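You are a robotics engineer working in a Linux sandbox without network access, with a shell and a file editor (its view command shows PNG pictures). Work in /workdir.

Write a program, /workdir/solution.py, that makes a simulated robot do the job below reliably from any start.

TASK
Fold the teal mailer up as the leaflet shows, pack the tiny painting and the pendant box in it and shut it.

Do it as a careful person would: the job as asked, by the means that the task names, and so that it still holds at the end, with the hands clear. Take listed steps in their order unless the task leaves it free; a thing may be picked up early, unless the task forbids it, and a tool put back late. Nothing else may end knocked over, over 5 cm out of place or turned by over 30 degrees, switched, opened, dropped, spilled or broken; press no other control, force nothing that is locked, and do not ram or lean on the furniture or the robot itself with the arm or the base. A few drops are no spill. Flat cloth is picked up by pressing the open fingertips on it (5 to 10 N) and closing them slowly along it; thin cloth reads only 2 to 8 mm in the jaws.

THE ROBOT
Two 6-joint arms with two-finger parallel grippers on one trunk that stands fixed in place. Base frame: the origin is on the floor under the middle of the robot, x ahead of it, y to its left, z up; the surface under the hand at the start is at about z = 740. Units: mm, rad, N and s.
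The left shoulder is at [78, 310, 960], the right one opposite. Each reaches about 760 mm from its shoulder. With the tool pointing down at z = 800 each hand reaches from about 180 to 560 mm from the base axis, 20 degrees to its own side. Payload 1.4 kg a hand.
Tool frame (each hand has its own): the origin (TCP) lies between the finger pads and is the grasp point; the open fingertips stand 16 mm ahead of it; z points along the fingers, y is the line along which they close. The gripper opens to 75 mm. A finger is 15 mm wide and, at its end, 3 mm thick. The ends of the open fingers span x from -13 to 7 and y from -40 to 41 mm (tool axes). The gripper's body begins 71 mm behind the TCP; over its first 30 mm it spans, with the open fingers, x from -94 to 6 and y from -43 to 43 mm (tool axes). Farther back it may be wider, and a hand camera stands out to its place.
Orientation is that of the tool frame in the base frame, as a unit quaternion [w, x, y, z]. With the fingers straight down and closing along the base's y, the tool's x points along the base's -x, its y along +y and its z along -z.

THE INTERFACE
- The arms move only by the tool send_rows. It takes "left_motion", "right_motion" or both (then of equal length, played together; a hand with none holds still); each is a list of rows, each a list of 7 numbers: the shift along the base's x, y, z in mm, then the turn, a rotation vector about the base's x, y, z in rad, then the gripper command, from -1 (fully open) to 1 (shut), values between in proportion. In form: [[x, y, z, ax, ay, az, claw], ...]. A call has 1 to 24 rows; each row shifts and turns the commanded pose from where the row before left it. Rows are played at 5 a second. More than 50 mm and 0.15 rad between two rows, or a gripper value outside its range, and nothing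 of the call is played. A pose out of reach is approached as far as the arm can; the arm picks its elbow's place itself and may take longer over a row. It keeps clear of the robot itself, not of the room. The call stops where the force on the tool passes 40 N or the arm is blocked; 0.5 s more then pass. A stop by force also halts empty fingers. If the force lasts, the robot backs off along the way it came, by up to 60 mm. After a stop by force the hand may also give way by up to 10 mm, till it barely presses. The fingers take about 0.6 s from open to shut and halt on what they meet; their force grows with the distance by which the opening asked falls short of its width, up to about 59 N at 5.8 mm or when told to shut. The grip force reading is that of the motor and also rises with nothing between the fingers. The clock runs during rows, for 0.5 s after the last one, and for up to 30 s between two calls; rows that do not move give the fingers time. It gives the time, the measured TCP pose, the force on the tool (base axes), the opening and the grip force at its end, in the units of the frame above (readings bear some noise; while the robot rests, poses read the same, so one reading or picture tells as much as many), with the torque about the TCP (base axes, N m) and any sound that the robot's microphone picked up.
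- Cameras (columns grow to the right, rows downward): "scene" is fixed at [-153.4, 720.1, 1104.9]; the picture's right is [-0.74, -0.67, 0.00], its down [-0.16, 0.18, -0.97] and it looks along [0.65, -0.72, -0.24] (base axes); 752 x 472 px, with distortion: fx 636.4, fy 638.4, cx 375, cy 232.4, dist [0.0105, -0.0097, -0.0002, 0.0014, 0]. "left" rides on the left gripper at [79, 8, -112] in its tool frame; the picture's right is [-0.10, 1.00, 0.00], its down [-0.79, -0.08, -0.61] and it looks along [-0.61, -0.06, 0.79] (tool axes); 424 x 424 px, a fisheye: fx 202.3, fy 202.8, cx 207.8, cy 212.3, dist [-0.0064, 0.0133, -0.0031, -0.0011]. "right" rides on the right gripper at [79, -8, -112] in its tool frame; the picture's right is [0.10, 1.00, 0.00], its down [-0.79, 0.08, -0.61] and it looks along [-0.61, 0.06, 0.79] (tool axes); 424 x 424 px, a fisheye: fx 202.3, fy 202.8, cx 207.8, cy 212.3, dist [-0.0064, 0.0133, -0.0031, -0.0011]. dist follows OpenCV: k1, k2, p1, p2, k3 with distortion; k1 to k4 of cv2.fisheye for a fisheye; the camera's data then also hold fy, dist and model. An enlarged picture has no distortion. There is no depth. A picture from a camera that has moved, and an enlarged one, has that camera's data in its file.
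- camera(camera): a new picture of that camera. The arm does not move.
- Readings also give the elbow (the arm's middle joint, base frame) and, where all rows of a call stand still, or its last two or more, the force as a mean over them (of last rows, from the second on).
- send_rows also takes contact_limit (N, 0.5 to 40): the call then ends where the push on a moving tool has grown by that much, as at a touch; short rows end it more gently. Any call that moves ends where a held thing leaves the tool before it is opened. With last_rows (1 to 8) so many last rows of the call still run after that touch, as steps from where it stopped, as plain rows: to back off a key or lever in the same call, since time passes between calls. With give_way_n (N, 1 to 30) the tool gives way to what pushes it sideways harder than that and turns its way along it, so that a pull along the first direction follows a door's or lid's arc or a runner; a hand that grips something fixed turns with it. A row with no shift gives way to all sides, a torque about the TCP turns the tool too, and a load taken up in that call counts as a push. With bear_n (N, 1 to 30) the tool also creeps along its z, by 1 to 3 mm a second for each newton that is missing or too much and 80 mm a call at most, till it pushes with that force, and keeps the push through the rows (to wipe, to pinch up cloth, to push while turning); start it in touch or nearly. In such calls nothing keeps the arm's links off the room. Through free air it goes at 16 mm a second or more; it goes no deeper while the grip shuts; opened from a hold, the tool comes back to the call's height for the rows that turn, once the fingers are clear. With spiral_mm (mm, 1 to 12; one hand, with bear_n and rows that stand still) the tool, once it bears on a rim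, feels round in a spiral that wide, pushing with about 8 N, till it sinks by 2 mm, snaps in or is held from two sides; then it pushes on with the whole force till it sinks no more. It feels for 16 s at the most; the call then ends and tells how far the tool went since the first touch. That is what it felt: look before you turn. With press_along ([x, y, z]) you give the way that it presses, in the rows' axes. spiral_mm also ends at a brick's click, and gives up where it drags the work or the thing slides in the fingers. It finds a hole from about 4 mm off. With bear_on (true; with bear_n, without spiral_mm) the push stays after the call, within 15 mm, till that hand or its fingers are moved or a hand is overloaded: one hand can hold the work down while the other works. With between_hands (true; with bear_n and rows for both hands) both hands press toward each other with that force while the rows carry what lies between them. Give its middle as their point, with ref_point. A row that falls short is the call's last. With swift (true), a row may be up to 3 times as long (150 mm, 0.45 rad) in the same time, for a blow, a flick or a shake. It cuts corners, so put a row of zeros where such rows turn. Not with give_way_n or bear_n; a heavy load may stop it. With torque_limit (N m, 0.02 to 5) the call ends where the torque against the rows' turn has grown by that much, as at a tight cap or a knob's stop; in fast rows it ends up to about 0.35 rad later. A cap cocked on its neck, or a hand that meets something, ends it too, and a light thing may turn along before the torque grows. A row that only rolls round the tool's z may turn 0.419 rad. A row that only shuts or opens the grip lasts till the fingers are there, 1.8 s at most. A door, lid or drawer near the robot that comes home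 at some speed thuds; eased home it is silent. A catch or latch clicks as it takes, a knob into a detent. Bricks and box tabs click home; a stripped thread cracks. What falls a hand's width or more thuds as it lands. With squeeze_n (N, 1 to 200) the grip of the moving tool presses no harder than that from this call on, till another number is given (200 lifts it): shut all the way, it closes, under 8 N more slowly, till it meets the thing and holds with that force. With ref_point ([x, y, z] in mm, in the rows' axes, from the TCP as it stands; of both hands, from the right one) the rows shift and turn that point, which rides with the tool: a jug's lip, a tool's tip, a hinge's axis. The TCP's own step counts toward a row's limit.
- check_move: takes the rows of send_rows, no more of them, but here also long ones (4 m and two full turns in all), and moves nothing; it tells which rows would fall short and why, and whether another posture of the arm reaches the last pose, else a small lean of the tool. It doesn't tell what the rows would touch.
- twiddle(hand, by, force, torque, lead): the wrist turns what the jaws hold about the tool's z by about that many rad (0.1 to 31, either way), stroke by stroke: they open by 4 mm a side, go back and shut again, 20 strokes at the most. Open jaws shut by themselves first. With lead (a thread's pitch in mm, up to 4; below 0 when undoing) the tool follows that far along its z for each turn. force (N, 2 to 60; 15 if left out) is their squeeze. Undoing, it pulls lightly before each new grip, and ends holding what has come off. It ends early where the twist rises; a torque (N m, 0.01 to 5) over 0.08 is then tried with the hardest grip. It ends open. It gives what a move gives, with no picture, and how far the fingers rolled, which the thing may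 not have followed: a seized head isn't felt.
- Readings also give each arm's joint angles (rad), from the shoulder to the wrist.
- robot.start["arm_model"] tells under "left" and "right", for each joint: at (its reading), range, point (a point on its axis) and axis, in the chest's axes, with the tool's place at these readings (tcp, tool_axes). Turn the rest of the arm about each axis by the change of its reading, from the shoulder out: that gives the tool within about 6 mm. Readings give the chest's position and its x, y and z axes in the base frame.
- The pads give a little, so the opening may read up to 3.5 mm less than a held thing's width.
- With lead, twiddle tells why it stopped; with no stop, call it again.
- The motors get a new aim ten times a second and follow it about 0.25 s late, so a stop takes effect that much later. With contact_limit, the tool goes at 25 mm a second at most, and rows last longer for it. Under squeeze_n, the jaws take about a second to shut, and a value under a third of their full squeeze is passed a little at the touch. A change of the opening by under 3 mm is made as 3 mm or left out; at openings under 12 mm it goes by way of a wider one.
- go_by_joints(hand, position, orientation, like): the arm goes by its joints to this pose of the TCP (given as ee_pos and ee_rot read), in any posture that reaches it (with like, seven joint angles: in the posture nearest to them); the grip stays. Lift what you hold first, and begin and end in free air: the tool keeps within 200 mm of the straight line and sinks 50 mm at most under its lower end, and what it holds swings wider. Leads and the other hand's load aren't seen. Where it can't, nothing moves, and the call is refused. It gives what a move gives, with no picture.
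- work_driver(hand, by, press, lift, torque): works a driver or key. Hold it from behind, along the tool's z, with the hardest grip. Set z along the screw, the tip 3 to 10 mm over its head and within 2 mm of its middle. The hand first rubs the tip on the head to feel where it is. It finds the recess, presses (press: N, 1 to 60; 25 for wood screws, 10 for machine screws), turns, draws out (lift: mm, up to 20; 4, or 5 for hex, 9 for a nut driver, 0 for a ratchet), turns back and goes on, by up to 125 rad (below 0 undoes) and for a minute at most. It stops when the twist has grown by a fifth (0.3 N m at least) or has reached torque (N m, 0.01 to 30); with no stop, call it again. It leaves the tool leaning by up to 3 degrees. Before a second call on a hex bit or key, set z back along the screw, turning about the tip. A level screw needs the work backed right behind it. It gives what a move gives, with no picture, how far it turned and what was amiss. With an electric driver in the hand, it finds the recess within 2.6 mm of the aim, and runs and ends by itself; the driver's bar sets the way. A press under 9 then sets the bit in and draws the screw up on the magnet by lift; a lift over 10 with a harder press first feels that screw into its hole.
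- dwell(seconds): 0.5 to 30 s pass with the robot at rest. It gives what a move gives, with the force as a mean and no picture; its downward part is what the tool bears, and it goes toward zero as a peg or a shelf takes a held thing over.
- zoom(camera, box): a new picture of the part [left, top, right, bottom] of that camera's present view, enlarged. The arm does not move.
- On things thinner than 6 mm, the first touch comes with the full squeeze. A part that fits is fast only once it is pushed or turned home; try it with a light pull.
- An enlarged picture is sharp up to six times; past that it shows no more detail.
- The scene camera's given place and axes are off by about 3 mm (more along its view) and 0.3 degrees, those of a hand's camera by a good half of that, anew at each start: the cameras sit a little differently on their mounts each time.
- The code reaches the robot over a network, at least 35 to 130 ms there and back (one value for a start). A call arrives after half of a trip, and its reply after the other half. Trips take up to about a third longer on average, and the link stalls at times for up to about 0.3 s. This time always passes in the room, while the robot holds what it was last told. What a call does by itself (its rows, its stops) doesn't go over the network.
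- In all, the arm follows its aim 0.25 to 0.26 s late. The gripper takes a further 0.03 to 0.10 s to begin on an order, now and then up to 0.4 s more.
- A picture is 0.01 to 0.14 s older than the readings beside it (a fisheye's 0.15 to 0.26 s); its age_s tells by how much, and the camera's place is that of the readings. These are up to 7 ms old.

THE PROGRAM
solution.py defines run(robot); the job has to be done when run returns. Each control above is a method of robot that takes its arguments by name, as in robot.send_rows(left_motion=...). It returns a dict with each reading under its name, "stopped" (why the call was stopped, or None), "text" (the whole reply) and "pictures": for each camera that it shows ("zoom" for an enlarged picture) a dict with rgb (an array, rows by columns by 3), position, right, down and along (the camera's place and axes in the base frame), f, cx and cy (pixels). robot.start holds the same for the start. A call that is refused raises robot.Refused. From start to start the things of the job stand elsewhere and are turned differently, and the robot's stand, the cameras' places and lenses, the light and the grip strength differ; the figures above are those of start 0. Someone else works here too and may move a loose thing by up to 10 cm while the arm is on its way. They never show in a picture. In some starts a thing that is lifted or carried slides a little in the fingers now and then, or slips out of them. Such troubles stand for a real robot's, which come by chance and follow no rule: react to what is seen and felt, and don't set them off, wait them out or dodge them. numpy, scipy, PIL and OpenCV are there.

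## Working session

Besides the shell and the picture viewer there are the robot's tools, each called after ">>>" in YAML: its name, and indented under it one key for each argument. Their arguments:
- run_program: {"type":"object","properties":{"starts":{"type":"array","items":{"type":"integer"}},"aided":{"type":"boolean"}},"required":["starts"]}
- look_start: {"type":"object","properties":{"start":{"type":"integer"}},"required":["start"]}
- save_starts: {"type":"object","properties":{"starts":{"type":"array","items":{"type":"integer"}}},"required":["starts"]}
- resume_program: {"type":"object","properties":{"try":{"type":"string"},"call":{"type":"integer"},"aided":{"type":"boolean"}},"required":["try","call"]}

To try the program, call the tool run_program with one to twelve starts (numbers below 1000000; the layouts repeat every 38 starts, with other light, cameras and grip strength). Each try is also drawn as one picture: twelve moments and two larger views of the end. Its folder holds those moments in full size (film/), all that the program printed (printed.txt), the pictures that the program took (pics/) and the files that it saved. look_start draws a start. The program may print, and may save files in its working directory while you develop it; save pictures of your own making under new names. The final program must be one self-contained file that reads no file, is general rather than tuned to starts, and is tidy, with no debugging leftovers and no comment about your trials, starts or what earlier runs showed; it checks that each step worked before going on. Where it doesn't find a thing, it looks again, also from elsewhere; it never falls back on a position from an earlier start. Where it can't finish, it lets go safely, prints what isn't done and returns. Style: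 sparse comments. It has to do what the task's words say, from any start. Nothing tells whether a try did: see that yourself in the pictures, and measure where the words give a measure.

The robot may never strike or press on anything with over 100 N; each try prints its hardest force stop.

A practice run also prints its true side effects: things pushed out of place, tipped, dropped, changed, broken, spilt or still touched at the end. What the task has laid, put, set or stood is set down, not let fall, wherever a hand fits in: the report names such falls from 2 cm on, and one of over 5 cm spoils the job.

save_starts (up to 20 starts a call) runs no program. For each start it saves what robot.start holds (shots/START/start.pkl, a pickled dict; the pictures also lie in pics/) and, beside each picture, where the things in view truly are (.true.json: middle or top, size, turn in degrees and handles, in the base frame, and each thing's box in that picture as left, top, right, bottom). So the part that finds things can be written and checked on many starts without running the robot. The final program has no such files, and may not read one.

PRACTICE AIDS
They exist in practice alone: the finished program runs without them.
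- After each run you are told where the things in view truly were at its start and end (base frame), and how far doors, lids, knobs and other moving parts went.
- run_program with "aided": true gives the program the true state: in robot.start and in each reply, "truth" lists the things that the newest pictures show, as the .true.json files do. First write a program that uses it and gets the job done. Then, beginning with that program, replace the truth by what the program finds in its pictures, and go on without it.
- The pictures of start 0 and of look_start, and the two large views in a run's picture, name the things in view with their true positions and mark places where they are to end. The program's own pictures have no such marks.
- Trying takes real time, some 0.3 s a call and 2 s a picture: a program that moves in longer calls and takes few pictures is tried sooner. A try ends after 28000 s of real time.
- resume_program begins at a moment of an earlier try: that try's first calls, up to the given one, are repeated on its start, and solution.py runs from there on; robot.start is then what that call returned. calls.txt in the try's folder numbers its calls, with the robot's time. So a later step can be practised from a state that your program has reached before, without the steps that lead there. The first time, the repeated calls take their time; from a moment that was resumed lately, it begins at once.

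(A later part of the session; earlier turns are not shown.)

```bash
cd /workdir && cat parts/40_eyes.py parts/50_hand.py parts/60_job.py parts/65_goods.py dev/drive.py parts/90_run.py
```

```text
Shot = namedtuple('Shot', 'picture arm q')


class Eyes:
    """The three cameras and what has been learnt about where they truly are."""

    def __init__(self, robot, body):
        self.robot, self.body = robot, body
        pictures = robot.start['pictures']
        self.scene = View(pictures['scene'], *camera_pose(pictures['scene']))
        self.first_shots = [Shot(pictures['scene'], None, None)]
        self.mounts = {}
        for arm in body.arms:
            (p, R), (origin, axes) = forward(arm.side, arm.q), camera_pose(pictures[arm.name])
            self.mounts[arm] = R.T @ (origin - p), R.T @ axes
            self.first_shots.append(Shot(pictures[arm.name], arm, arm.q))
        self.scene_error = np.zeros(6)

    def hand_shots(self):
        self.body.wait(0.5)
        return [Shot(self.robot.camera(camera=arm.name)['pictures'][arm.name], arm, arm.link_angles())
                for arm in self.body.arms]

    def scene_shot(self, point, size):
        half = size / 2 / self.scene.pixel_size(point) * vec(1, 0.63)
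        corner = np.array(self.scene.teal.shape[::-1])
        half *= min(1, *(corner / 2 / half))
        centre = np.clip(self.scene.project(point), half, corner - half)
        box = [int(value) for value in (*(centre - half), *(centre + half))]
        return Shot(self.robot.zoom(camera='scene', box=box)['pictures']['zoom'], None, None)

    def camera(self, shot):
        if shot.arm is None:
            return nudged(*camera_pose(shot.picture), self.scene_error)
        p, R = shot.arm.place(shot.q)
        origin, axes = nudged(*self.mounts[shot.arm], shot.arm.error[21:])
        return p + R @ origin, R @ axes

    def view(self, shot, point):
        view = View(shot.picture, *self.camera(shot))
        view.weight = (2 * view.pixel_size(point)) ** 2
        return view

    def find_blank(self, shots):
        views = [self.view(shot, vec(420, 0, TABLE)) for shot in shots]
        found = []
        for yaw in range(0, 360, 30):
            x, y, _ = vec(420, -30, 0) - 65 * heading(yaw + 90)
            found.append(climb(views, Mailer({'x': x, 'y': y, 'yaw': yaw}), {'x': 50, 'y': 50, 'yaw': 12}, 2))
        found.sort(key=lambda item: -item[0])
        found = [climb(views, mailer, {'x': 16, 'y': 16, 'yaw': 6}, 3) for _, mailer in found[:4]]
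        return max(found, key=lambda item: item[0])[1]

    def calibrate(self, shots, blank):
        """Find the errors of the arms and cameras, and the blank's place, from pictures of the blank.

        Gives the blank and the least number of pictures of one hand that bear the result out.
        """
        arms = self.body.arms
        scale = np.r_[30, 30, 5, np.repeat([3, 0.005], 3), ERROR_SPREAD, ERROR_SPREAD]
        x, start = np.zeros(len(scale)), blank

        def adopt(x):
            (dx, dy, dyaw), self.scene_error, *errors = np.split(x * scale, [3, 9, 9 + len(ERROR_SPREAD)])
            for arm, error in zip(arms, errors):
                arm.error = USUAL_ERROR + error
            return start.but({'x': start['x'] + dx, 'y': start['y'] + dy, 'yaw': start['yaw'] + dyaw})

        def misfit(x):
            blank = adopt(x)
            base, flat = blank.origin, blank.axes
            rows = []
            for shot, origin, axes, whiten in seen:
                p, R = self.camera(shot)
                rows.append(whiten @ np.r_[p - base - flat @ origin, rotvec(R @ (flat @ axes).T)])
            return np.array(rows)

        for radii in (28, 20, 14, 10, 7, 5, 4, 3), (12, 8, 5, 4, 3, 3), (7, 5, 4, 3, 3):
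            blank, seen = adopt(x), []
            for shot in shots:
                view = self.view(shot, blank.origin)
                _, (shift,), covariance, agreeing = align([view], blank, {}, (25, 0.08), radii)
                if agreeing > 60:
                    origin, axes = nudged(view.origin, view.axes, shift)
                    noise = 0.4 * covariance + np.diag(np.repeat([0.5, 0.002], 3) ** 2)
                    whiten = np.linalg.cholesky(np.linalg.inv(noise)).T
                    seen.append((shot, blank.axes.T @ (origin - blank.origin), blank.axes.T @ axes, whiten))
            if len(seen) < 4:
                return adopt(0 * x), 0
            rows = misfit(x)
            J = np.stack([(misfit(x + d) - rows) / 0.01 for d in 0.01 * np.eye(len(x))], -1)
            x0 = x
            for tolerance in 100, 30, 10, 6, 4, 4, 4:
                weights = 1 / (1 + np.sum((rows + J @ (x - x0)) ** 2, 1) / tolerance ** 2)
                H = np.eye(len(x)) + np.einsum('s,sri,srj->ij', weights, J, J)
                x = np.linalg.solve(H, np.einsum('s,sri,sr->i', weights, J, J @ x0 - rows))
        good = [item[0].arm for item, row in zip(seen, misfit(x)) if norm(row) < 5]
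        return adopt(x), min(good.count(arm) for arm in arms)


# ---------------------------------------------------------------- hands at the mailer

class Hand:
    """An arm at work in the mailer's frame, which is mirrored in x if `flip` is -1."""

    def __init__(self, job, arm, flip):
        self.job, self.arm, self.flip = job, arm, flip

    def axes(self):
        return self.job.mailer.axes * (self.flip, 1, 1)

    def to_room(self, pose):
        axes = self.axes()
        R = axes @ pose.R * (1, self.flip, 1)
        return Pose(self.job.mailer.origin + axes @ pose.p, R, pose.width, axes @ pose.force)

    def from_room(self, pose):
        axes = self.axes().T
        R = axes @ pose.R * (1, self.flip, 1)
        return Pose(axes @ (pose.p - self.job.mailer.origin), R, pose.width, axes @ pose.force)

    def goal(self):
        return self.from_room(self.arm.goal())

    def pose(self):
        return self.from_room(self.arm.pose())

    def spot(self, name, x, y):
        return (self.job.mailer.spot(name, self.flip * x, y) - self.job.mailer.origin) @ self.axes()

    def own(self, name):
        """The name of a panel on this hand's side."""
        return name, self.flip

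    def go(self, *poses, **options):
        go({self: poses}, **options)

    def follow(self, poses, **options):
        follow({self: poses}, **options)

    def hover(self, *poses, **options):
        """A straight move that ends in free air."""
        self.go(*poses, **options)
        self.arm.trim()

    def fly(self, pose):
        self.job.body.swing({self.arm: self.to_room(pose)})


def in_room(paths):
    return {hand.arm: [hand.to_room(pose) for pose in poses] for hand, poses in paths.items()}


def go(keys, **options):
    next(iter(keys)).job.body.move(in_room(keys), **options)


def follow(paths, **options):
    next(iter(paths)).job.body.play(in_room(paths), **options)


def at(x, y, z, R, width=0.0, force=NONE):
    return Pose(vec(x, y, z), R, width, force)


def by_finger(p, R, width, side, force=NONE):
    """The pose that puts one fingertip, the one toward `side`, at p."""
    return Pose(p - np.sign(R[:, 1] @ side) * width / 2 * R[:, 1], R, width, force)


def shifted(pose, by=NONE, width=None, force=NONE):
    return Pose(pose.p + by, pose.R, pose.width if width is None else width, force)


def drawn_back(pose, distance, width):
    return shifted(pose, -distance * pose.R[:, 2], width)


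def swung(pose, centre, axis, degrees):
    R = turn(axis, degrees)
    return pose._replace(p=centre + R @ (pose.p - centre), R=R @ pose.R)


def on_wall(outward, hinge, radius, angle, gap):
    """A point `gap` outside a wall that is raised by `angle`."""
    along, out = outward * cos(angle) + Z * sin(angle), outward * sin(angle) - Z * cos(angle)
    return hinge * outward + CARD / 2 * Z + radius * along + gap * out


def sided(arm, p, horn, azimuth, lean, width=0.0):
    """A pose in the room, given as for the right arm and mirrored for the left."""
    s = -arm.side
    return Pose(p * vec(1, s, 1), tool(s * horn, s * azimuth, lean), width)


# ---------------------------------------------------------------- what is known of the table

class Job:
    def __init__(self, robot):
        self.body = Body(robot)
        self.eyes = Eyes(robot, self.body)
        self.mailer = self.table = self.main = self.other = None
        self.items = {}

    def stand_back(self):
        self.body.swing({arm: sided(arm, vec(380, -300, 940), 0, 180, 25) for arm in self.body.arms})

    def survey(self):
        """Look the table over, and calibrate both arms on the flat blank."""
        body, eyes = self.body, self.eyes
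        shots = list(eyes.first_shots)
        for _ in range(3):
            self.stand_back()
            shots += eyes.hand_shots()
            blank = eyes.find_blank(shots)
            shots.append(eyes.scene_shot(blank.middle, 600))
            target = np.clip(blank.middle, (360, -60, TABLE), (440, 60, TABLE))
            for azimuth, lean, distance, spin, aside in [
                    (-175, 45, 170, -40, 70), (-125, 5, 110, -80, 70), (-100, 25, 110, -80, 0),
                    (-100, 60, 170, -80, 0), (-100, 60, 170, 0, 0), (-100, 45, 110, 40, 0),
                    (-125, 45, 170, 80, 0), (-150, 45, 240, 80, 70)]:
                goals = {}
                for arm in body.arms:
                    pose = sided(arm, -aside * Y, azimuth + 180 + spin, azimuth, lean)
                    goals[arm] = pose._replace(p=target + pose.p - distance * pose.R[:, 2])
                body.swing(goals)
                shots += eyes.hand_shots()
            shots.append(eyes.scene_shot(blank.middle, 600))
            self.mailer, support = eyes.calibrate(shots, blank)
            if support >= 7:
                break
            shots = []
        else:
            raise Trouble('the flat mailer was not found')
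        views = [eyes.view(shot, self.mailer.origin) for shot in shots if shot.arm]
        self.table = Table(views, self.mailer)
        self.items = {name: find_item(name, views, self.open_table()) for name in GOODS}
        self.stand_back()

    def open_table(self):
        return ((distance_to(footprint(self.mailer)) > 15) & (self.table.room > 20)
                & (GRID[..., 0] > self.table.edge + 10))

    def look(self, creases=()):
        """Measure the mailer's place and creases; those that have just been bent come with a guess."""
        guess = self.mailer.but(dict(creases))
        target = guess.origin + guess.axes @ vec(0, 40, 40)
        shots = [*self.eyes.hand_shots(), self.eyes.scene_shot(target, 520)]
        views = [self.eyes.view(shot, target) for shot in shots]
        self.mailer = fit_mailer(views, guess, list(dict(creases)))
        self.note('look', shots, guess, creases)  #D

    def note(self, *args):  #D
        pass  #D

    def peek(self, tag):  #D
        pass  #D


# ---------------------------------------------------------------- handling the goods

GOODS_LEAN, GOODS_SQUEEZE = 30, 10


def has_room(job, arm, pose, margin=0.08):
    q, reach = arm.joints(pose)
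    centres, radii = arm_balls(arm.side, q + arm.error[:6])
    return (reach > margin and np.all(centres[1:, 2] - radii[1:] > TABLE + 3) and platform_gap(centres, radii) > 10
            and np.all(job.table.to_leaflet(centres) > radii + 5))


def item_grip(item, azimuth, lean, width=FULL_WIDTH):
    """Fingers across the item's short side, with the horn toward `azimuth` and the wrist leant back from it."""
    return Pose(item.p + 7 * sin(lean) * heading(azimuth) + (2.5 + 7 * sin(lean)) * Z,
                tool(azimuth, azimuth + 180, lean), width)


def grips_for(job, arm, item):
    """The ways to take an item that the arm can reach, the best first."""
    ways = [(wrap(item.yaw + half), lean) for half in (0, 180) for lean in range(0, 50, 5)]
    ways.sort(key=lambda way: abs(way[1] - GOODS_LEAN) + abs(way[0]) / 4)
    return [way for way in ways if has_room(job, arm, item_grip(item, *way))
            and arm.reach(shifted(item_grip(item, *way), 30 * Z)) > 0.03]


def spot_item(job, name, near=None):
    """Look for an item: round a place, then from farther back all over the table."""
    for attempt in range(3):
        allowed = job.open_table()
        if attempt == 0 and near is not None:
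            allowed &= np.linalg.norm(GRID - near, axis=-1) < 150
        else:
            x, y = (380, -300) if attempt < 2 else (420, -120)
            job.body.swing({arm: sided(arm, vec(x, y, 940), 0, 180, 25) for arm in job.body.arms})
        item = find_item(name, [job.eyes.view(shot, job.mailer.origin) for shot in job.eyes.hand_shots()], allowed)
        job.note('item', name, item)  #D
        if item:
            job.items[name] = item
            return item
    raise Trouble(f'the {name} was not found')


def holds(arm, name):
    return abs(arm.opening + 1.5 - GOODS[name][1]) < 5


def pick_up(job, arm, name):
    """Grip an item and lift it a little. Gives the tool's lean."""
    body = job.body
    item = job.items[name] or spot_item(job, name)
    for _ in range(6):
        ways = grips_for(job, arm, item)
        if not ways:
            raise Trouble(f'the {name} is out of reach')
        azimuth, lean = ways[0]
        body.swing({arm: drawn_back(shifted(item_grip(item, azimuth, lean), 25 * Z), 45, FULL_WIDTH)})
        before, item = item, spot_item(job, name, item.p)
        if norm(item.p - before.p) > 20 or abs(wrap(item.yaw - azimuth, 180)) > 20:
            continue
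        grip = item_grip(item, azimuth + wrap(item.yaw - azimuth, 180), lean)
        body.move({arm: [shifted(grip, 30 * Z), grip]}, step=10, rows=3)
        body.move({arm: [shifted(grip, width=0)]}, rows=7, squeeze_n=GOODS_SQUEEZE)
        job.peek('gripped')  #D
        if holds(arm, name):
            body.move({arm: [shifted(grip, 24 * Z, 0)]}, rows=4)
            if holds(arm, name):
                return lean
        body.move({arm: [grip, drawn_back(shifted(grip, 25 * Z), 45, FULL_WIDTH)]}, rows=3)
        item = spot_item(job, name, item.p)
    raise Trouble(f'the {name} could not be picked up')


def parking_place(job, arm, name):
    """A place to the arm's side that the folding leaves alone."""
    others = [item.p for item in job.items.values() if item and item.name != name]
    to_blank = distance_to(footprint(job.mailer))

    def room(p):
        column, row = np.rint(cells(p)).astype(int)
        gaps = [to_blank[row, column] - 45, job.table.to_leaflet(p[None])[0] - 20, *(norm(p - q) - 50 for q in others)]
        return min(*gaps, 70) - norm(p[:2] - (520, 400 * arm.side)) / 4

    return max((vec(x, y * arm.side, TABLE) for x in range(400, 580, 20) for y in range(380, 460, 20)), key=room)


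def goods_arms(job):
    """Each item with the arm on its side."""
    names = sorted(GOODS, key=lambda name: -(job.items[name] or spot_item(job, name)).p[1])
    return list(zip(job.body.arms, names))


def clear_table(job):
    """Move the goods out of the way of the folding."""
    for arm, name in goods_arms(job):
        for _ in range(4):
            lean = pick_up(job, arm, name)
            parked = Item(name, parking_place(job, arm, name), 0)
            place = item_grip(parked, 0, lean, 0)
            job.body.move({arm: [shifted(place, 24 * Z)]}, step=15)
            carried = holds(arm, name)
            job.body.move({arm: [place]}, rows=5)
            job.body.move({arm: [shifted(place, width=FULL_WIDTH)]}, rows=4)
            job.body.move({arm: [drawn_back(shifted(place, 25 * Z), 45, FULL_WIDTH)]})
            if norm(spot_item(job, name, parked.p if carried else None).p - parked.p) < 30:
                break
        else:
            raise Trouble(f'the {name} could not be moved aside')
    job.stand_back()
"""dev driver: stage loop with logs, saved states and an optional truth feed"""
import sys, os, glob, pickle, traceback, shutil, importlib.util, numpy as np
import hook
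from hook import log
NAMES={'front wall':'front','back wall':'back','lid':'lid','tuck flap':'tuck'}
for w,s in(('right',1),('left',-1)):
    NAMES.update({w+' '+a:(b,s) for a,b in(('front ear','front ear'),('back ear','back ear'),('outer wall','outer'),('wall top','top'),('inner wall','inner'),('lid wing','wing'))})
GOODS={'painting':'tiny painting','pendant box':'pendant box'}
def short(k): return k if isinstance(k,str) else {'front ear':'fe','back ear':'be','outer':'o','top':'t','inner':'i','wing':'w'}[k[0]]+'+-'[k[1]<0]
def true_values(R,off,since=0):
    m=R.truth['teal mailer']; v={'x':m['centre'][0]+off[0],'y':m['centre'][1]+off[1],'yaw':m['yaw']}
    v.update({NAMES[k[12:]]:t['now'] for k,t in R.truth.items() if 'now' in t and t['n']>=since}); return v,m
def key(r): return np.r_[r['time']/100,r['left_joint angles'],r['right_joint angles']]
def drive(robot,S,truth=False,stop=None,first=None):
    R=hook.Rec(robot); D=dict(off=np.zeros(3),shown={},looks=[]); shutil.copy(S.__file__,'src_used.py')
    def hands(job):
        o=[]
        for h in(job.main,job.other):
            if h:
                p,g=h.pose(),h.goal(); o.append('%s%s e%s w%.0f'%(h.arm.name[0].upper(),np.rint(p.p).astype(int),np.rint(p.p-g.p).astype(int),p.width))
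        return ' '.join(o)
    def changed(v):
        o=[]
        for k,a in v.items():
            if k not in('x','y','yaw') and abs(a-D['shown'].get(k,0))>1.5: o.append('%s=%.0f'%(short(k),a)); D['shown'][k]=a
        return ' '.join(o)
    def note(job,kind,*a):
        if kind=='look':
            shots,guess,creases=a; v,m=true_values(R,D['off'],R.n-len(shots)); e=job.mailer
            bad=' '.join('%s%+.0f'%(short(k),e[k]-t) for k,t in v.items() if k not in('x','y','yaw') and abs(e[k]-t)>3.5)
            log(R.n,'  look',[round(v[k]) for k in('x','y','yaw')],'t%d'%m['tilt'],changed(v),'| err %.1f %.1f %.1f'%(e['x']-v['x'],e['y']-v['y'],S.wrap(e['yaw']-v['yaw'])),bad)
            D['looks'].append(dict(n=R.n,stage=D['stage'],cams=[job.eyes.camera(s) for s in shots],guess=guess.values,creases=dict(creases),truth=v,tilt=m['tilt'],est=e.values,arms=[(x.side,x.link_angles()+x.error[:6],x.pose()[:3]) for x in job.body.arms]))
            pickle.dump(D['looks'],open('looks.pkl','wb'))
            if truth: v['yaw']=e['yaw']+S.wrap(v['yaw']-e['yaw']); job.mailer=guess.but(v)
        elif kind=='item':
            name,it=a; t=R.truth[GOODS[name]]
            log(R.n,'  item',name,t['centre'],t['yaw'],'t%d'%t['tilt'],'| err',it and np.r_[(it.p-t['centre']-D['off'])[:2],S.wrap(it.yaw-t['yaw'],180)])
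        else: log(R.n,'  ',kind,*a)
    def peek(job,tag):
        m=job.mailer; job.eyes.scene_shot(m.origin+m.axes@S.vec(0,40,40),480)
        if 'teal mailer' not in R.truth: return log(R.n,'  peek',tag,hands(job))
        v,t=true_values(R,D['off'],R.n); log(R.n,'  peek',tag,'d[%.0f %.0f %.0f] t%d'%(v['x']-m['x'],v['y']-m['y'],S.wrap(v['yaw']-m['yaw']),t['tilt']),changed(v),'|',hands(job))
    S.Job.note=note if 'truth' in robot.start else (lambda *a:None); S.Job.peek=peek
    names=[f.__name__ for f in S.STAGES]
    if robot.start['time']>0.5:
        K=key(robot.start); f=min(glob.glob('/workdir/runs/*/state_*.key.npy'),key=lambda f:(round(np.abs(np.load(f)-K).sum(),3),-os.path.getmtime(f)))
        job,D,R.n,nxt,R.truth=pickle.load(open(f.replace('.key.npy','.pkl'),'rb')); job.body.robot=job.eyes.robot=R; D['looks']=[]; i=names.index(first or nxt); log('resumed',f,np.abs(np.load(f)-K).sum())
    else: job=S.Job(R); i=0
    try:
        for k in range(i,len(names)):
            D['stage']=names[k]; log(R.n,'==',names[k],'t=%.0f'%R.reading['time']); S.STAGES[k](job)
            if k==0 and 'teal mailer' in R.truth:
                m=R.truth['teal mailer']; D['off']=np.r_[job.mailer.origin[:2]-m['centre'][:2],0]; log('   offset',D['off'],'edge',job.table.edge)
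                for n,it in job.items.items(): job.note('item',n,it)
            if names[k]==stop or k+1==len(names): break
            job.body.wait(0.5); job.body.robot=job.eyes.robot=None
            pickle.dump((job,D,R.n,names[k+1],R.truth),open('state_%d.pkl'%R.n,'wb')); np.save('state_%d.key.npy'%R.n,key(R.last)); job.body.robot=job.eyes.robot=R
        log('END',R.n,'t=%.0f'%R.reading['time'])
    except S.Trouble as e: log('TROUBLE',e,traceback.format_exc().splitlines()[-8:-1:2]); job.peek('trouble')
    except Exception: log('CRASH',traceback.format_exc()[-900:])


# ---------------------------------------------------------------- the whole job

STAGES = [Job.survey, clear_table, lay_blank, lift_lid_end, fold_back, fold_front, turn_round, fold_all_ears,
          start_first_side, lock_first_side, start_second_side, lock_second_side, pack,
          crease_wings, crease_tuck, lower_lid, tuck_in, press_shut, Job.stand_back]
```

```bash
cd /workdir && cat parts/70_drag.py parts/75_walls.py
```

```text
# ---------------------------------------------------------------- laying the blank ready

DRAG_EDGES = [(vec(0, -102.5, 0), vec(0, 270.3, 0)),
              *((vec(-x, y, 0), vec(x, y, 0)) for x, y in ((134.7, 78), (211.5, 0), (126.6, 177), (134.7, -78)))]
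BLANK_RIM = np.concatenate([points for points, _ in ROUGH_RIMS.values()])


def blank_at(middle, yaw):
    x, y, _ = middle - 65 * heading(yaw + 90)
    return Mailer({'x': x, 'y': y, 'yaw': yaw})


def blanks_between(a, b, count):
    return [blank_at(a.middle + t * (b.middle - a.middle), a['yaw'] + t * wrap(b['yaw'] - a['yaw']))
            for t in np.linspace(0, 1, count)]


def edge_pose(arm, blank, edge, outward, lean, gap, height, force=NONE):
    """Shut fingertips beside an edge of the blank."""
    out = blank.axes @ outward
    p = blank.origin + blank.axes @ edge + gap * out + height * Z
    return Pose(p, tool(bearing(out) - 90 * arm.side, bearing(arm_base(arm.side) - p), lean), 0.0, force)


def drag_hold(job, start, end):
    """For each arm the edge, its outward direction and the tool's lean with which to drag, or None."""
    blanks = blanks_between(start, end, 5)
    gaps = [job.table.to_leaflet(blank.origin + BLANK_RIM @ blank.axes.T).min() for blank in blanks]
    if min(gaps[1:]) < min(gaps[0], 12):
        return None

    def fits(arm, edge, outward, lean):
        poses = [edge_pose(arm, blank, edge, outward, lean, 10, 0) for blank in blanks]
        return (all(pose.p[0] > job.table.edge + 20 and has_room(job, arm, pose, 0.15) for pose in poses)
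                and all(arm.reach(shifted(poses[i], 60 * Z)) > 0.05 for i in (0, -1)))

    holds = []
    for a, b in DRAG_EDGES:
        if (blanks[2].axes @ (a - b))[1] < 0:
            a, b = b, a
        if min((blank.axes @ unit(a - b))[1] for blank in blanks) > cos(58):
            hold = {}
            for arm, edge, outward in zip(job.body.arms, (a, b), (unit(a - b), unit(b - a))):
                lean = next((lean for lean in range(0, 30, 4) if fits(arm, edge, outward, lean)), None)
                hold[arm] = edge, outward, lean
            leans = [lean for *_, lean in hold.values()]
            if None not in leans:
                holds.append((max(leans) + norm((a + b) / 2 - 65 * Y) / 6, hold))
    return min(holds, key=lambda item: item[0])[1] if holds else None


def drag(job, end, hold):
    """Squeeze the blank between two fingertips that slide on the table."""
    body, press, squeeze = job.body, 2.0, 3.0
    count = int(max(norm(end.middle - job.mailer.middle) / 10, abs(wrap(end['yaw'] - job.mailer['yaw'])) / 3)) + 2
    blanks = blanks_between(job.mailer, end, count)

    def poses(blank, gap, height, down=0.0, inward=0.0):
        return {arm: [edge_pose(arm, blank, *way, gap, height, -down * Z - inward * blank.axes @ way[1])]
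                for arm, way in hold.items()}

    for key, rows in ((16, 12), 3), ((15, 0, press / 2), 3), ((3, 0, press, squeeze), 4):
        body.move(poses(blanks[0], *key), rows=rows)
    paths = {arm: [poses(blank, 3, 0, press, squeeze)[arm][0] for blank in blanks] for arm in hold}
    body.play({arm: [b._replace(force=b.force + press * unit(b.p - a.p + 1e-6)) for a, b in zip(path, path[1:])]
               for arm, path in paths.items()})
    for key in (16, 5), (16, 60):
        body.move(poses(end, *key), rows=2)
    job.mailer = end


def work_distance(job, reach_behind):
    """How far from the robot to fold: on the table, and clear of the leaflet."""
    leaflet = GRID[(job.table.room == 0) & (np.abs(GRID[..., 1]) < 150)][:, 0].min()
    return max(min(395, leaflet - reach_behind), job.table.edge + 85)


def next_drag(job, goal):
    """Where to drag the blank next, and how: if possible so that one more drag reaches the goal."""
    blank = job.mailer

    def distance(other):
        return norm(other.middle - goal.middle) / 4 + abs(other['yaw'] - goal['yaw'])

    middles = [goal.middle + dx * X for dx in (0, -30, 30, 60)] + [(goal.middle + blank.middle) / 2, blank.middle]
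    ends = [blank_at(middle, yaw) for middle in middles for yaw in ramp(blank['yaw'], goal['yaw'], 12)]
    second_best = None
    for end in sorted(ends, key=distance):
        hold = distance(end) < distance(blank) - 3 and drag_hold(job, blank, end)
        if hold:
            if distance(end) < 1 or drag_hold(job, end, goal):
                return end, hold
            second_best = second_best or (end, hold)
    if not second_best:
        raise Trouble('no way was found to drag the flat mailer')
    return second_best


def lay_blank(job):
    """Drag the blank till it lies before the robot with its lid to one side."""
    job.look()
    for _ in range(8):
        blank = job.mailer
        goal = blank_at(vec(work_distance(job, 232), 0, TABLE), 180 * round(blank['yaw'] / 180))
        if norm(blank.middle - goal.middle) < 15 and abs(blank['yaw'] - goal['yaw']) < 5:
            flip = 1 if goal['yaw'] % 360 else -1
            job.main, job.other = (Hand(job, arm, flip) for arm in job.body.arms[::-flip])
            return
        end, hold = next_drag(job, goal)
        job.body.swing({arm: edge_pose(arm, blank, *way, 16, 60) for arm, way in hold.items()})
        job.look()
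        if norm(job.mailer.middle - blank.middle) < 10 and abs(job.mailer['yaw'] - blank['yaw']) < 4:
            drag(job, end, hold)
            job.look()
    raise Trouble('the flat mailer could not be laid ready')


# ---------------------------------------------------------------- back and front walls
# The lid lies to the main hand's side, and the hands' x points to the robot.
# Card springs back, so each crease is bent well past its angle and held there for a while.

def hold_down(hand, x, y, R, force, height):
    hand.fly(at(x, y, height, R))
    hand.go(at(x, y, 18, R), rows=5)
    hand.go(at(x, y, 5, R, force=-force * Z), rows=4)


def lift_lid_end(job):
    """Drag the tuck's end upward by friction, which leaves the lid standing off the table."""
    main, other = job.main, job.other
    R = tool(180, 90, 5)

    def edge(y, z, force=NONE):
        return by_finger(vec(0, y, z), R, FULL_WIDTH, Y, force)

    for push in 6, 7.5, 9, 9:
        main.fly(edge(280, 40))
        job.look()
        hold_down(other, 0, -20, tool(180, -85, 55), 1.7 * push, 60)
        main.hover(edge(280, 12), rows=3)
        main.go(edge(279, 0, -0.7 * Z), edge(270.3, 0, vec(0, -2, -0.5)), rows=3)
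        hold = other.goal()
        go({main: [edge(270.3, 0, vec(0, -0.7 * push, -0.5))],
            other: [shifted(hold, force=hold.force + 0.35 * push * Y)]}, rows=3)
        path = []
        for z in 0.3, 0.6, 1, 1.5, 2, 3, 4.5, 7, 10, 14, 19, 25, *range(32, 113, 8):
            y = np.interp(z, [0, 12, 32, 52, 72, 83, 93, 102, 112], [270.3, 269.8, 267.3, 262.5, 255.8, 251.8, 245.8, 239, 230])
            path.append(edge(y, z, -push * min(1, 0.7 + z / 60) * vec(0, cos(0.18 * z), sin(0.18 * z))))
        main.follow(path)
        job.peek('flicked')  #D
        top = main.pose().p + FULL_WIDTH / 2 * Y
        go({main: [edge(top[1] + 8, top[2] + 8)], other: [hold]}, rows=3)
        main.hover(edge(292, top[2]), rows=3)
        job.look({'lid': 8, 'back': 0, 'tuck': 0})
        if job.mailer.spot('tuck', 0, 270)[2] > TABLE + 14:
            return
        other.go(shifted(other.goal(), 55 * Z))
    raise Trouble('the lid could not be lifted')


def fold_back(job):
    """Get under the lid, follow it down to the back wall and bend that over."""
    main = job.main
    low, flat = tool(180, 90, 55), tool(180, 90, 68)
    main.hover(at(0, 295, 25, low))
    main.go(at(0, 290, 7, low), at(0, 255, 7, low), rows=3)
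    main.go(at(0, 245, 35, low), at(0, 225, 80, flat), at(0, 195, 118, flat), at(0, 165, 105, flat),
            at(0, 128, 42, flat), Pose(on_wall(Y, 54, 74, 24, 4), flat), step=20)
    job.peek('in')  #D
    path = [Pose(on_wall(Y, 54, np.interp(a, [28, 60], [74, 52]), a, 4), tool(180, 90, np.interp(a, [30, 140], [68, 15])))
            for a in range(28, 147, 6)]
    main.go(*path, step=15)
    main.go(Pose(on_wall(Y, 54, 52, 146, 4), path[-1].R, force=vec(0, -3, -4)), rows=4)
    job.peek('pressed')  #D
    job.body.wait(15)
    main.hover(*path[:3:-3], at(0, 140, 35, low), at(0, 230, 50, low))
    job.other.go(shifted(job.other.goal(), 55 * Z))
    job.other.hover(at(-30, -150, 40, tool(180, -90, 55)))
    job.look({'back': 80, 'lid': job.mailer['lid']})


def fold_front(job):
    """Rock the blank back by its tuck, get under the front wall and bend that over."""
    main, other = job.main, job.other
    R, low = tool(180, 0, 35), tool(180, -90, 55)
    grip = Pose(main.spot('tuck', 0, 242), R)
    above = shifted(grip, vec(40, 0, 60), 60)
    main.hover(at(40, 200, 240, tool(180, 40, 40), 60), above)
    main.go(shifted(grip, width=60), rows=4)
    main.go(grip, rows=3, squeeze_n=25)
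    rock = [swung(grip, 54 * Y, X, -a) for a in range(0, 25, 3)]
    main.go(*rock, step=12)
    job.peek('rocked')  #D
    other.go(at(-30, -135, 6, low), rows=3)
    other.go(at(-30, -101, 3, low), rows=4)
    main.go(*rock[:2:-1], step=12)
    main.go(shifted(rock[3], width=60), rows=3)
    main.go(shifted(rock[3], vec(40, 0, 60), 60), at(190, 40, 240, R))
    main.hover(at(170, 10, 130, tool(180, -5, 35)))
    job.look({'front': 8, 'back': job.mailer['back']})
    hold_down(main, 5, 12, tool(180, -5, 35), 16, 70)
    hold, path = main.goal(), []
    for a in range(8, 143, 4):
        push = np.interp(a, [8, 25, 125, 140], [1.5, 3, 2.5, 5]) * vec(0, sin(a), cos(a))
        path.append(Pose(on_wall(-Y, 54, 47, a, 4) - 25 * X, low, force=push))
    follow({other: path, main: [shifted(hold, force=hold.force - pose.force[1] / 2 * Y) for pose in path]})
    job.peek('pressed')  #D
    job.body.wait(15)
    follow({other: [shifted(pose) for pose in path[:10:-4]] + [at(-25, -110, 60, low)], main: [hold]})
    other.hover(at(0, -230, 120, tool(180, -90, 30)))
    main.hover(shifted(hold, 95 * Z))
    job.look({'front': 80, 'back': job.mailer['back']})


def grip_front(hand):
    grip = Pose(hand.spot('front', 35, -86), tool(180, 0, 40))
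    hand.hover(shifted(grip, 45 * Z, 40))
    hand.go(shifted(grip, width=40), rows=4)
    hand.go(grip, rows=3, squeeze_n=45)
    return grip


def hold_front_upright(hand):
    hand.go(at(35, -54, 33, tool(180, 0, 40), force=-6 * Z), rows=3)
    hand.job.look({'front': 90})


def leave_front(hand):
    grip = hand.pose()._replace(R=hand.goal().R, width=30)
    hand.go(grip, rows=3)
    hand.hover(shifted(grip, vec(45, 0, 70)), at(200, -60, 130, tool(180, 0, 40)))
    hand.job.look({'front': 80})


def turn_round(job):
    """Take the front wall and turn the mailer to face the robot."""
    main, start = job.main, job.mailer
    grip = shifted(grip_front(main), 3 * Z)
    end = {'x': work_distance(job, 215) + 15, 'y': 0, 'yaw': start['yaw'] + wrap(-90 - start['yaw'])}
    path = []
    for t in np.linspace(0, 1, 25)[1:]:
        job.mailer = start.but({name: start[name] + t * (end[name] - start[name]) for name in end})
        path.append(main.to_room(grip))
    job.body.play({main.arm: path})
    job.other.flip = -main.flip
    hold_front_upright(main)
```

```bash
cd /workdir && cat parts/80_sides.py parts/85_shut.py; cat dev/hook.py; cat solution.py
```

```text
# ---------------------------------------------------------------- ears and side walls
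# The mailer faces the robot, and each hand's x points to its own side.

def fold_ears(hand):
    """Sweep this side's ears inward."""
    job = hand.job
    for name, y, azimuths in ('back ear', 58, (5, -40)), ('front ear', -54, (-45, -15)):
        path = []
        for a in range(-15, 150, 8):
            azimuth = np.interp(a, [0, 135], azimuths)
            along = heading(-np.sign(y) * a)
            p = vec(85, y, 20) + 34 * along + 6 * np.sign(y) * np.cross(Z, along)
            path.append(Pose(p, tool(azimuth + 90, azimuth, 55)))
        hand.hover(shifted(path[0], vec(70, 0, 45)))
        hand.go(path[0], rows=3)
        hand.go(*path, step=12)
        job.peek('ear')  #D
        job.body.wait(10)
        hand.hover(*path[:8:-3], shifted(path[8], vec(60, 0, 30)), step=12)
        job.look({hand.own(name): 78})


def fold_all_ears(job):
    fold_ears(job.other)
    leave_front(job.main)
    job.other.hover(at(100, -60, 110, tool(180, 0, 40), 40))
    grip_front(job.other)
    hold_front_upright(job.other)
    fold_ears(job.main)


def leaning(out, front):
    """Fingers that close across the side wall, the wrist leant outward and toward the robot."""
    return turn(Y, out) @ tool(90, -90, front)


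def astride(x, z, out, width, force=(0, 0)):
    """Fingers on both sides of the side wall, the inner one at x and z."""
    return by_finger(vec(x, -10, z), leaning(out, 35), width, -X, vec(force[0], 0, force[1]))


def raise_side(hand, holder, lift):
    """While the holder lifts the mailer, get under this side's flaps and stand them up."""
    R, hold = leaning(50, 10), holder.goal()
    hand.hover(at(245, -15, 70, R))
    hand.go(at(240, -15, 14, R), rows=3)
    holder.follow(lift)
    hand.job.peek('lifted')  #D
    hand.go(at(190, -15, 16, R), rows=3)
    path = [Pose(on_wall(X, 88.3, 102, a, 5) - 15 * Y,
                 leaning(np.interp(a, [20, 90], [50, 40]), np.interp(a, [20, 70], [10, 35]))) for a in range(20, 93, 6)]
    go({holder: [hold], hand: path[:1]}, rows=5)
    hand.job.peek('side 20')  #D
    hand.go(*path, step=12)
    hand.job.peek('side 92')  #D


def roll_side(hand, width):
    """Roll the inner wall over the top of the outer one till it is level."""
    hand.follow([astride(85 - 39 * sin(a) + 4 * cos(a), 60 + 39 * cos(a) + 4 * sin(a), 40 - 19 * a / 90,
                         min(width, 1.6 * a), (-1.8 * cos(a), -1.8 * sin(a))) for a in np.arange(0, 91, 7.5)])
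    hand.job.peek('rolled')  #D


def brace(hand):
    """Press on this side's ears and draw them together, which stands the long walls upright."""
    R = tool(180, 0, 62)
    hand.hover(at(170, 0, 110, R, FULL_WIDTH))
    hand.hover(at(78, 2, 76, R, FULL_WIDTH), rows=3)
    hand.go(at(78, 2, 62, R, FULL_WIDTH, -5 * Z), rows=4)
    hand.go(at(78, 0, 57, R, 56, -6 * Z), at(78, 0, 53, R, 36, -7 * Z), rows=6)
    hand.job.look({'front': 87, 'back': 85})


def unbrace(hand):
    R = tool(180, 0, 62)
    hand.go(at(78, 0, 54, R, 36), at(80, -3, 72, R, 36), rows=3)
    hand.hover(at(150, -20, 120, tool(180, 0, 45), 36))


def pinch_side(hand):
    """Lead the inner wall down, and pinch it against the outer one at the floor."""
    R, down = leaning(-2, 35), (0, -1)
    hand.go(astride(47, 55, 17, 50, down), astride(48, 46, 13, 49, down), step=3)
    hand.go(astride(52, 20, 0, 42, down), step=5)
    hand.go(astride(55, 6, -2, 42, (0, -2)), step=4)
    hand.job.peek('floor')  #D
    hand.go(astride(62, 6, -2, 30, down), step=3, squeeze_n=40)
    hand.go(at(85, -10, 6, R, force=-Z), rows=8)
    hand.job.peek('pinched')  #D
    hand.go(at(85, -10, 6, R), rows=4, squeeze_n=4)
    hand.go(at(85, -10, 8, R, 24), rows=4)
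    hand.hover(at(85, -30, 90, R, 24), rows=4)


def press_middle(hand):
    R = tool(90, -90, 25)
    hand.go(at(84, -5, 85, R), at(84, -5, 66, R), rows=3)
    for force in 3, 10, 18:
        hand.go(at(84, -5, 62, R, force=-force * Z), rows=3)
    hand.hover(at(84, -5, 90, R), rows=4)


def press_edge(hand):
    R = tool(180, -15, 55)
    hand.hover(at(95, -20, 100, R))
    hand.go(at(73, -5, 72, R), rows=3)
    for force in 5, 12:
        hand.go(at(73, -5, 61, R, force=-force * Z), rows=4)
    hand.go(at(73, -5, 64, R), rows=3)
    hand.hover(at(90, -20, 100, R), rows=3)


def side_angles(hand, outer, top, inner):
    return {hand.own('outer'): outer, hand.own('top'): top, hand.own('inner'): inner}


def start_first_side(job):
    main, other = job.main, job.other
    raise_side(main, other, [shifted(other.goal(), z * Z) for z in (11, 22, 33, 45)])
    roll_side(main, 52)
    job.body.wait(4)
    main.hover(astride(65, 100, 30, 52), astride(150, 125, 40, 52), step=20)
    job.mailer = job.mailer.but(side_angles(main, 45, 25, 25))
    leave_front(other)
    job.look(side_angles(main, 45, 25, 25))


def lock_first_side(job):
    main, other = job.main, job.other
    brace(other)
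    main.hover(astride(165, 125, 40, 52), astride(165, 88, 40, 52))
    main.go(astride(120, 92, 40, 52), astride(85, 90, 35, 52), astride(60, 78, 30, 52, (0, -0.5)),
            astride(45, 64, 21, 52, (0, -1)), step=8)
    job.peek('level')  #D
    pinch_side(main)
    job.look(side_angles(main, 90, 77, 100))
    press_middle(main)
    unbrace(other)
    job.look(side_angles(main, 90, 80, 99))
    press_edge(main)
    job.look(side_angles(main, 90, 90, 90))


def on_lid(length, lean, gap=0.0, x=0.0):
    """A point `gap` outside the lid, which leans in from the upright by `lean`."""
    return vec(x, 54 - length * sin(lean) + gap * cos(lean), 60.5 + length * cos(lean) + gap * sin(lean))


def hold_side(hand):
    R = leaning(0, 35)
    hand.hover(at(85, -30, 95, R, 34))
    hand.go(at(85, -8, 50, R, 34), at(85, -8, 25, R, 34), rows=3)
    hand.go(at(85, -8, 25, R), rows=4, squeeze_n=30)
    hand.go(at(85, -8, 25, R, force=-6 * Z), rows=3)
    hand.job.look()


def leave_side(hand):
    grip = hand.pose()._replace(width=0)
    hand.go(grip, rows=3)
    hand.go(grip._replace(width=30), rows=4)
    hand.hover(at(85, -30, 95, leaning(0, 35), 30), at(170, -60, 130, tool(180, 0, 40), 30))


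def bend_lid_back(hand):
    """Take the lid's wing out of the side wall's way."""
    R = tool(90, -90, 58)
    hand.hover(at(120, -60, 150, tool(90, -90, 40)), at(25, 5, 140, R))
    hand.go(*(Pose(on_lid(82, lean, -3, 20), R) for lean in range(15, -39, -6)), step=12)
    hand.job.body.wait(5)
    hand.hover(at(25, 5, 140, R), at(200, -40, 150, leaning(30, 20)))
    hand.job.look({'lid': -3})


def start_second_side(job):
    hold_side(job.main)
    bend_lid_back(job.other)


def lock_second_side(job):
    main, other = job.main, job.other
    hold = shifted(main.goal(), force=-2 * Z)
    raise_side(other, main, [swung(hold, 90 * X, Y, a) for a in (0, 3, 6, 9, 12)])
    roll_side(other, 66)
    other.go(astride(47, 60, 19, 52, (0, -1)), step=3)
    pinch_side(other)
    leave_side(main)
    job.look(side_angles(other, 90, 80, 99))
    press_edge(other)
    job.look(side_angles(other, 90, 90, 90))


# ---------------------------------------------------------------- packing and shutting

def pack(job):
    """Set the goods side by side in the mailer."""
    body = job.body
    job.stand_back()
    for arm, name in goods_arms(job):
        lean = pick_up(job, arm, name)
        job.look()
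        mailer = job.mailer
        inside = Item(name, mailer.origin + mailer.axes @ vec(-31 * arm.side, 4, CARD), mailer['yaw'] + 90)
        place = item_grip(inside, inside.yaw, lean, 0)
        lifted = arm.goal()
        beside = shifted(place, 24 * Z + mailer.axes @ vec(-140 * arm.side, -10, 0))
        body.move({arm: [beside._replace(p=vec(*beside.p[:2], lifted.p[2])), shifted(beside, 50 * Z),
                         shifted(place, 74 * Z + mailer.axes @ (-10 * Y))]}, step=15)
        job.peek('over')  #D
        body.move({arm: [shifted(place, 30 * Z), place]}, step=8)
        width = GOODS[name][1] + 7
        body.move({arm: [shifted(place, width=width)]}, rows=4)
        job.peek('set')  #D
        body.move({arm: [drawn_back(shifted(place, 30 * Z), 60, width)]}, step=12)
        body.swing({arm: sided(arm, vec(350, -220, 900), 0, 180, 25)})
        job.look()


def wing_grip(lean, fold, force=NONE):
    """Fingers on a wing that is folded in by `fold`, with the lid leaning in by `lean`."""
    along, inward = vec(0, -sin(lean), cos(lean)), vec(0, -cos(lean), -sin(lean))
    out = X * cos(fold) + inward * sin(fold)
    R = tool_along(-along * cos(50) - out * sin(50), along * sin(50) - out * cos(50))
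    return Pose(on_lid(58, lean, x=77) + 24 * out, R, force=force)


def tuck_grip(lean, angle):
    """Fingers on the tuck's end, which stands at `angle` from the upright."""
    out = vec(0, -sin(angle), cos(angle))
    R = tool_along(-out * cos(20) - X * sin(20), out * sin(20) - X * cos(20))
    return Pose(on_lid(104.5, lean, x=35) + 24 * out, R)


def crease_wings(job):
    hands = job.main, job.other
    for key, rows in ((at(185, -10, 150, tool(180, 0, 50), 40), 1), (drawn_back(wing_grip(0, 0), 65, 40), 1),
                      (drawn_back(wing_grip(0, 0), 0, 40), 4)):
        go({hand: [key] for hand in hands}, rows=rows)
    go({hand: [wing_grip(0, 0)] for hand in hands}, rows=4, squeeze_n=4)
    job.peek('pinched')  #D
    before = 0, 0
    for folds, rows, seconds in ((20, 105), 16, 6), ((105, 45), 16, 6), ((58, 58), 8, 0.5):
        follow({hand: [wing_grip(0, fold, -2 * Z) for fold in np.linspace(a, b, rows)]
                for hand, a, b in zip(hands, before, folds)})
        job.peek('wings')  #D
        job.body.wait(seconds)
        before = folds
    job.mailer = job.mailer.but({('wing', 1): 57, ('wing', -1): 57})


def let_go(hand, distance):
    grip = hand.goal()
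    hand.go(drawn_back(grip, 0, 30), rows=3)
    hand.hover(drawn_back(grip, distance, 30))


def crease_tuck(job):
    main, other = job.main, job.other
    let_go(main, 70)
    other.go(wing_grip(15, 58), rows=3)
    grip = tuck_grip(15, 15)
    main.hover(drawn_back(grip, 65, 40))
    main.go(drawn_back(grip, 0, 40), rows=4)
    main.go(grip, rows=3)
    job.peek('tuck held')  #D
    for start, end, rows, seconds in ((15, 15), (-22, 80), 16, 8), ((-22, 80), (12, 72), 8, 0.5):
        way = np.linspace(start, end, rows)
        follow({main: [tuck_grip(*angles) for angles in way], other: [wing_grip(lean, 58) for lean, _ in way]})
        job.peek('tuck')  #D
        job.body.wait(seconds)
    let_go(main, 55)
    main.hover(at(170, -30, 190, tool(150, -20, 55), 30))
    other.follow([wing_grip(lean, 58, -3 * Z) for lean in (16, 20, 24, 27)])
    job.body.wait(4)
    other.go(wing_grip(15, 58), rows=3)
    let_go(other, 70)
    job.look({'lid': 8, 'tuck': 55, ('wing', 1): 57, ('wing', -1): 57})


def fork(x, y, z, width, force=(0, 0)):
    """Open fingers from the side: the lower one at x, for the wing; the upper one at y and z, for the tuck."""
    fingers = tool(90, -15, 56)[:, 2]
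    R = tool_along(fingers, Y - fingers * fingers[1])
    down = -np.sign(R[2, 1]) * width * R[:, 1]
    return Pose(vec(x - down[0], y, z) + down / 2, R, width, vec(force[0], 0, force[1]))


def lower_lid(job):
    """Lead the lid down by the tuck's root while both wings are pushed inside the walls."""
    hands = job.main, job.other
    lean = job.mailer['lid'] + job.mailer['back'] - 90
    _, y, z = on_lid(104.5, lean)

    def forked(lean, x=75, force=(-2, -2)):
        _, y, z = on_lid(104.5, lean)
        return fork(x, y - np.interp(lean, [10, 50], [14, -3]), z + np.interp(lean, [3, 20], [8, 3]),
                    np.interp(lean, [20, 52], [75, 55]), force)

    go({hand: [fork(150, y - 14, z + 30, FULL_WIDTH)] for hand in hands})
    go({hand: [fork(104, y - 14, z + 28, FULL_WIDTH)] for hand in hands}, step=12)
    for path in ([forked(a, 104, (0, -2)) for a in np.linspace(lean, 18, 7)],
                 [forked(18, x, (-2 * (104 - x) / 29, -2)) for x in np.linspace(100, 75, 7)],
                 [forked(a) for a in range(21, 52, 3)]):
        follow({hand: path for hand in hands})
        job.peek('forks')  #D
    go({hand: [shifted(hand.goal(), vec(22, 0, -4), force=-1.5 * Z)] for hand in hands}, rows=4)
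    job.look({'lid': 45, 'tuck': 62, ('wing', 1): 88, ('wing', -1): 88})


def over_ridge(lean, bend, radius, tilt, force=(0, 0), above=0, wider=0):
    """Open fingers astride the crease between lid and tuck, the front one `radius` down the tuck."""
    across, outside = vec(0, cos(tilt), sin(tilt)), vec(0, cos(lean), sin(lean))
    angle, down = lean + bend, np.cross(across, X)
    front = on_lid(104.5, lean, x=8) + radius * vec(0, -sin(angle), cos(angle)) + 2 * vec(0, cos(angle), sin(angle))
    width = (on_lid(0, lean, 2) - front) @ outside / (across @ outside)
    R = tool_along(down * cos(22) - X * sin(22), -X * cos(22) - down * sin(22))
    return Pose(front + width / 2 * across - (2 + above) * down, R, min(FULL_WIDTH, width + wider), vec(0, *force))


def tuck_in(job):
    """Bend the tuck under and lower it behind the front wall, while the other hand steadies the mailer."""
    main, other = job.main, job.other
    main.go(shifted(main.goal(), vec(55, 0, 12)), rows=3)
    main.hover(at(110, -15, 175, over_ridge(44, 62, 32, 0).R, 70), over_ridge(44, 62, 32, 0, above=40, wider=10))
    main.go(over_ridge(45, 62, 32, 0, (0, -1.5)), rows=4)
    other.hover(shifted(other.goal(), vec(60, 0, 10)), rows=3)
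    job.look({'lid': 45, 'tuck': 62})
    R = tool(90, -10, 55)
    other.hover(at(125, -10, 85, R))
    other.go(at(83, -10, 72, R), at(83, -10, 64, R, force=-8 * Z), rows=4)
    job.look({'lid': 45, 'tuck': 62})
    for way in (np.linspace((45, 62), (47, 90), 7), np.linspace((47, 95), (50, 118), 6),
                np.linspace((52, 118), (60, 118), 5), np.linspace((62, 116), (70, 116), 5)):
        main.follow([over_ridge(lean, bend, np.interp(lean, [58, 68], [36, 28]), np.interp(lean, [48, 68], [0, 22]),
                                (np.interp(bend, [62, 110], [0, 1.5]), -np.interp(bend, [62, 110], [1.5, 4])))
                     for lean, bend in way])
        job.peek('tucking')  #D
    main.go(over_ridge(70, 116, 28, 22, wider=30), over_ridge(70, 116, 28, 22, above=45, wider=30), rows=3)
    other.go(at(83, -10, 66, R), rows=3)
    other.hover(at(150, -10, 100, R))
    job.look({'lid': 65, 'tuck': 105})


def press_shut(job):
    main, R = job.main, tool(180, -20, 35)
    main.hover(Pose(on_lid(85, 65, 25), R))
    main.follow([Pose(on_lid(85, lean, 3), R, force=-np.interp(lean, [70, 90], [2, 8]) * Z) for lean in range(66, 93, 3)])
    job.body.wait(15)
    main.hover(at(30, -30, 120, R), rows=4)
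    job.look({'lid': 90, 'tuck': 90})
"""dev wrapper: records calls, logs, saves and restores the job at stage borders"""
import sys, os, glob, pickle, time, traceback, json, inspect, shutil
import numpy as np
from PIL import Image
np.set_printoptions(precision=1,suppress=True,linewidth=200)
LOG=None
def log(*a):
    global LOG
    if LOG is None: LOG=open('log.txt','w')
    print(*a,file=LOG,flush=True)
def strip(r):
    r=dict(r); r['pictures']={k:{a:b for a,b in p.items() if a!='rgb'} for k,p in (r.get('pictures') or {}).items()}; r.pop('text',None); return r
def read(folder,pics=True):
    out=[]
    with open(os.path.join(folder,'rec.pkl'),'rb') as f:
        while True:
            try: out.append(pickle.load(f))
            except Exception: return out
def files(folder,rec):
    """call number -> picture file"""
    F=sorted((f for f in glob.glob(folder+'/pics/*.png') if not os.path.basename(f).startswith('000')),key=lambda f:int(os.path.basename(f).split('_')[0]))
    N=[e[0] for e in rec if e[1] in('camera','zoom')]
    return dict(zip(N[::-1],F[::-1])) if len(F)>len(N) else dict(zip(N,F))
def with_rgb(folder,n,r,F):
    r=dict(r,text=''); r['pictures']={k:dict(p,rgb=np.array(Image.open(F.get(n) or '%s/pics/000_%s.png'%(folder,k)).convert('RGB'))) for k,p in r['pictures'].items()}; return r
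class End(BaseException): pass
class Rec:
    def __init__(s,robot,n=0):
        s._r=robot; s.n=n; s._f=open('rec.pkl','wb'); s.start=robot.start; s.Refused=robot.Refused; s.last=s.start; s.reading=s.start; s.truth={}; s._dump((n,'start',{},s.start))
    def _dump(s,e):
        pickle.dump((*e[:3],strip(e[3])),s._f); s._f.flush()
        for t in e[3].get('truth') or []: s.truth[t['name']]=dict(t,n=s.n)
    def __getattr__(s,name):
        if name.startswith('_'): raise AttributeError(name)
        def call(**kw):
            s.n+=1; r=getattr(s._r,name)(**kw); s._dump((s.n,name,kw,r)); s.last=r
            if 'time' in r: s.reading=r
            for l in r.get('text','').splitlines():
                if l.strip() and not l.startswith(('stops so far','time','left_','right_','chest','left joints','right joints','taken')) and name not in('zoom','camera'): log(s.n,'TEXT',l[:150])
            return r
        return call
class Replay:
    """offline robot that gives the recorded replies in their order"""
    Refused=RuntimeError
    def __init__(s,folder):
        s._d=folder; s._rec=read(folder); s._F=files(folder,s._rec); s.n=0; s.truth={}; s.start=s.reading=s._take(0)
    def _take(s,i):
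        n,_,_,r=s._rec[i]
        for t in r.get('truth') or []: s.truth[t['name']]=dict(t,n=n)
        return with_rgb(s._d,n,r,s._F)
    def __getattr__(s,name):
        if name.startswith('_'): raise AttributeError(name)
        def call(**kw):
            while True:
                s.n+=1
                if s.n>=len(s._rec): raise End()
                if s._rec[s.n][1]==name: break
            s.last=s._take(s.n); return s.last
        return call
import sys; sys.path[:0]=['/workdir/dev','/workdir']
import src, drive
def run(robot): drive.drive(robot,src,truth=True)
```

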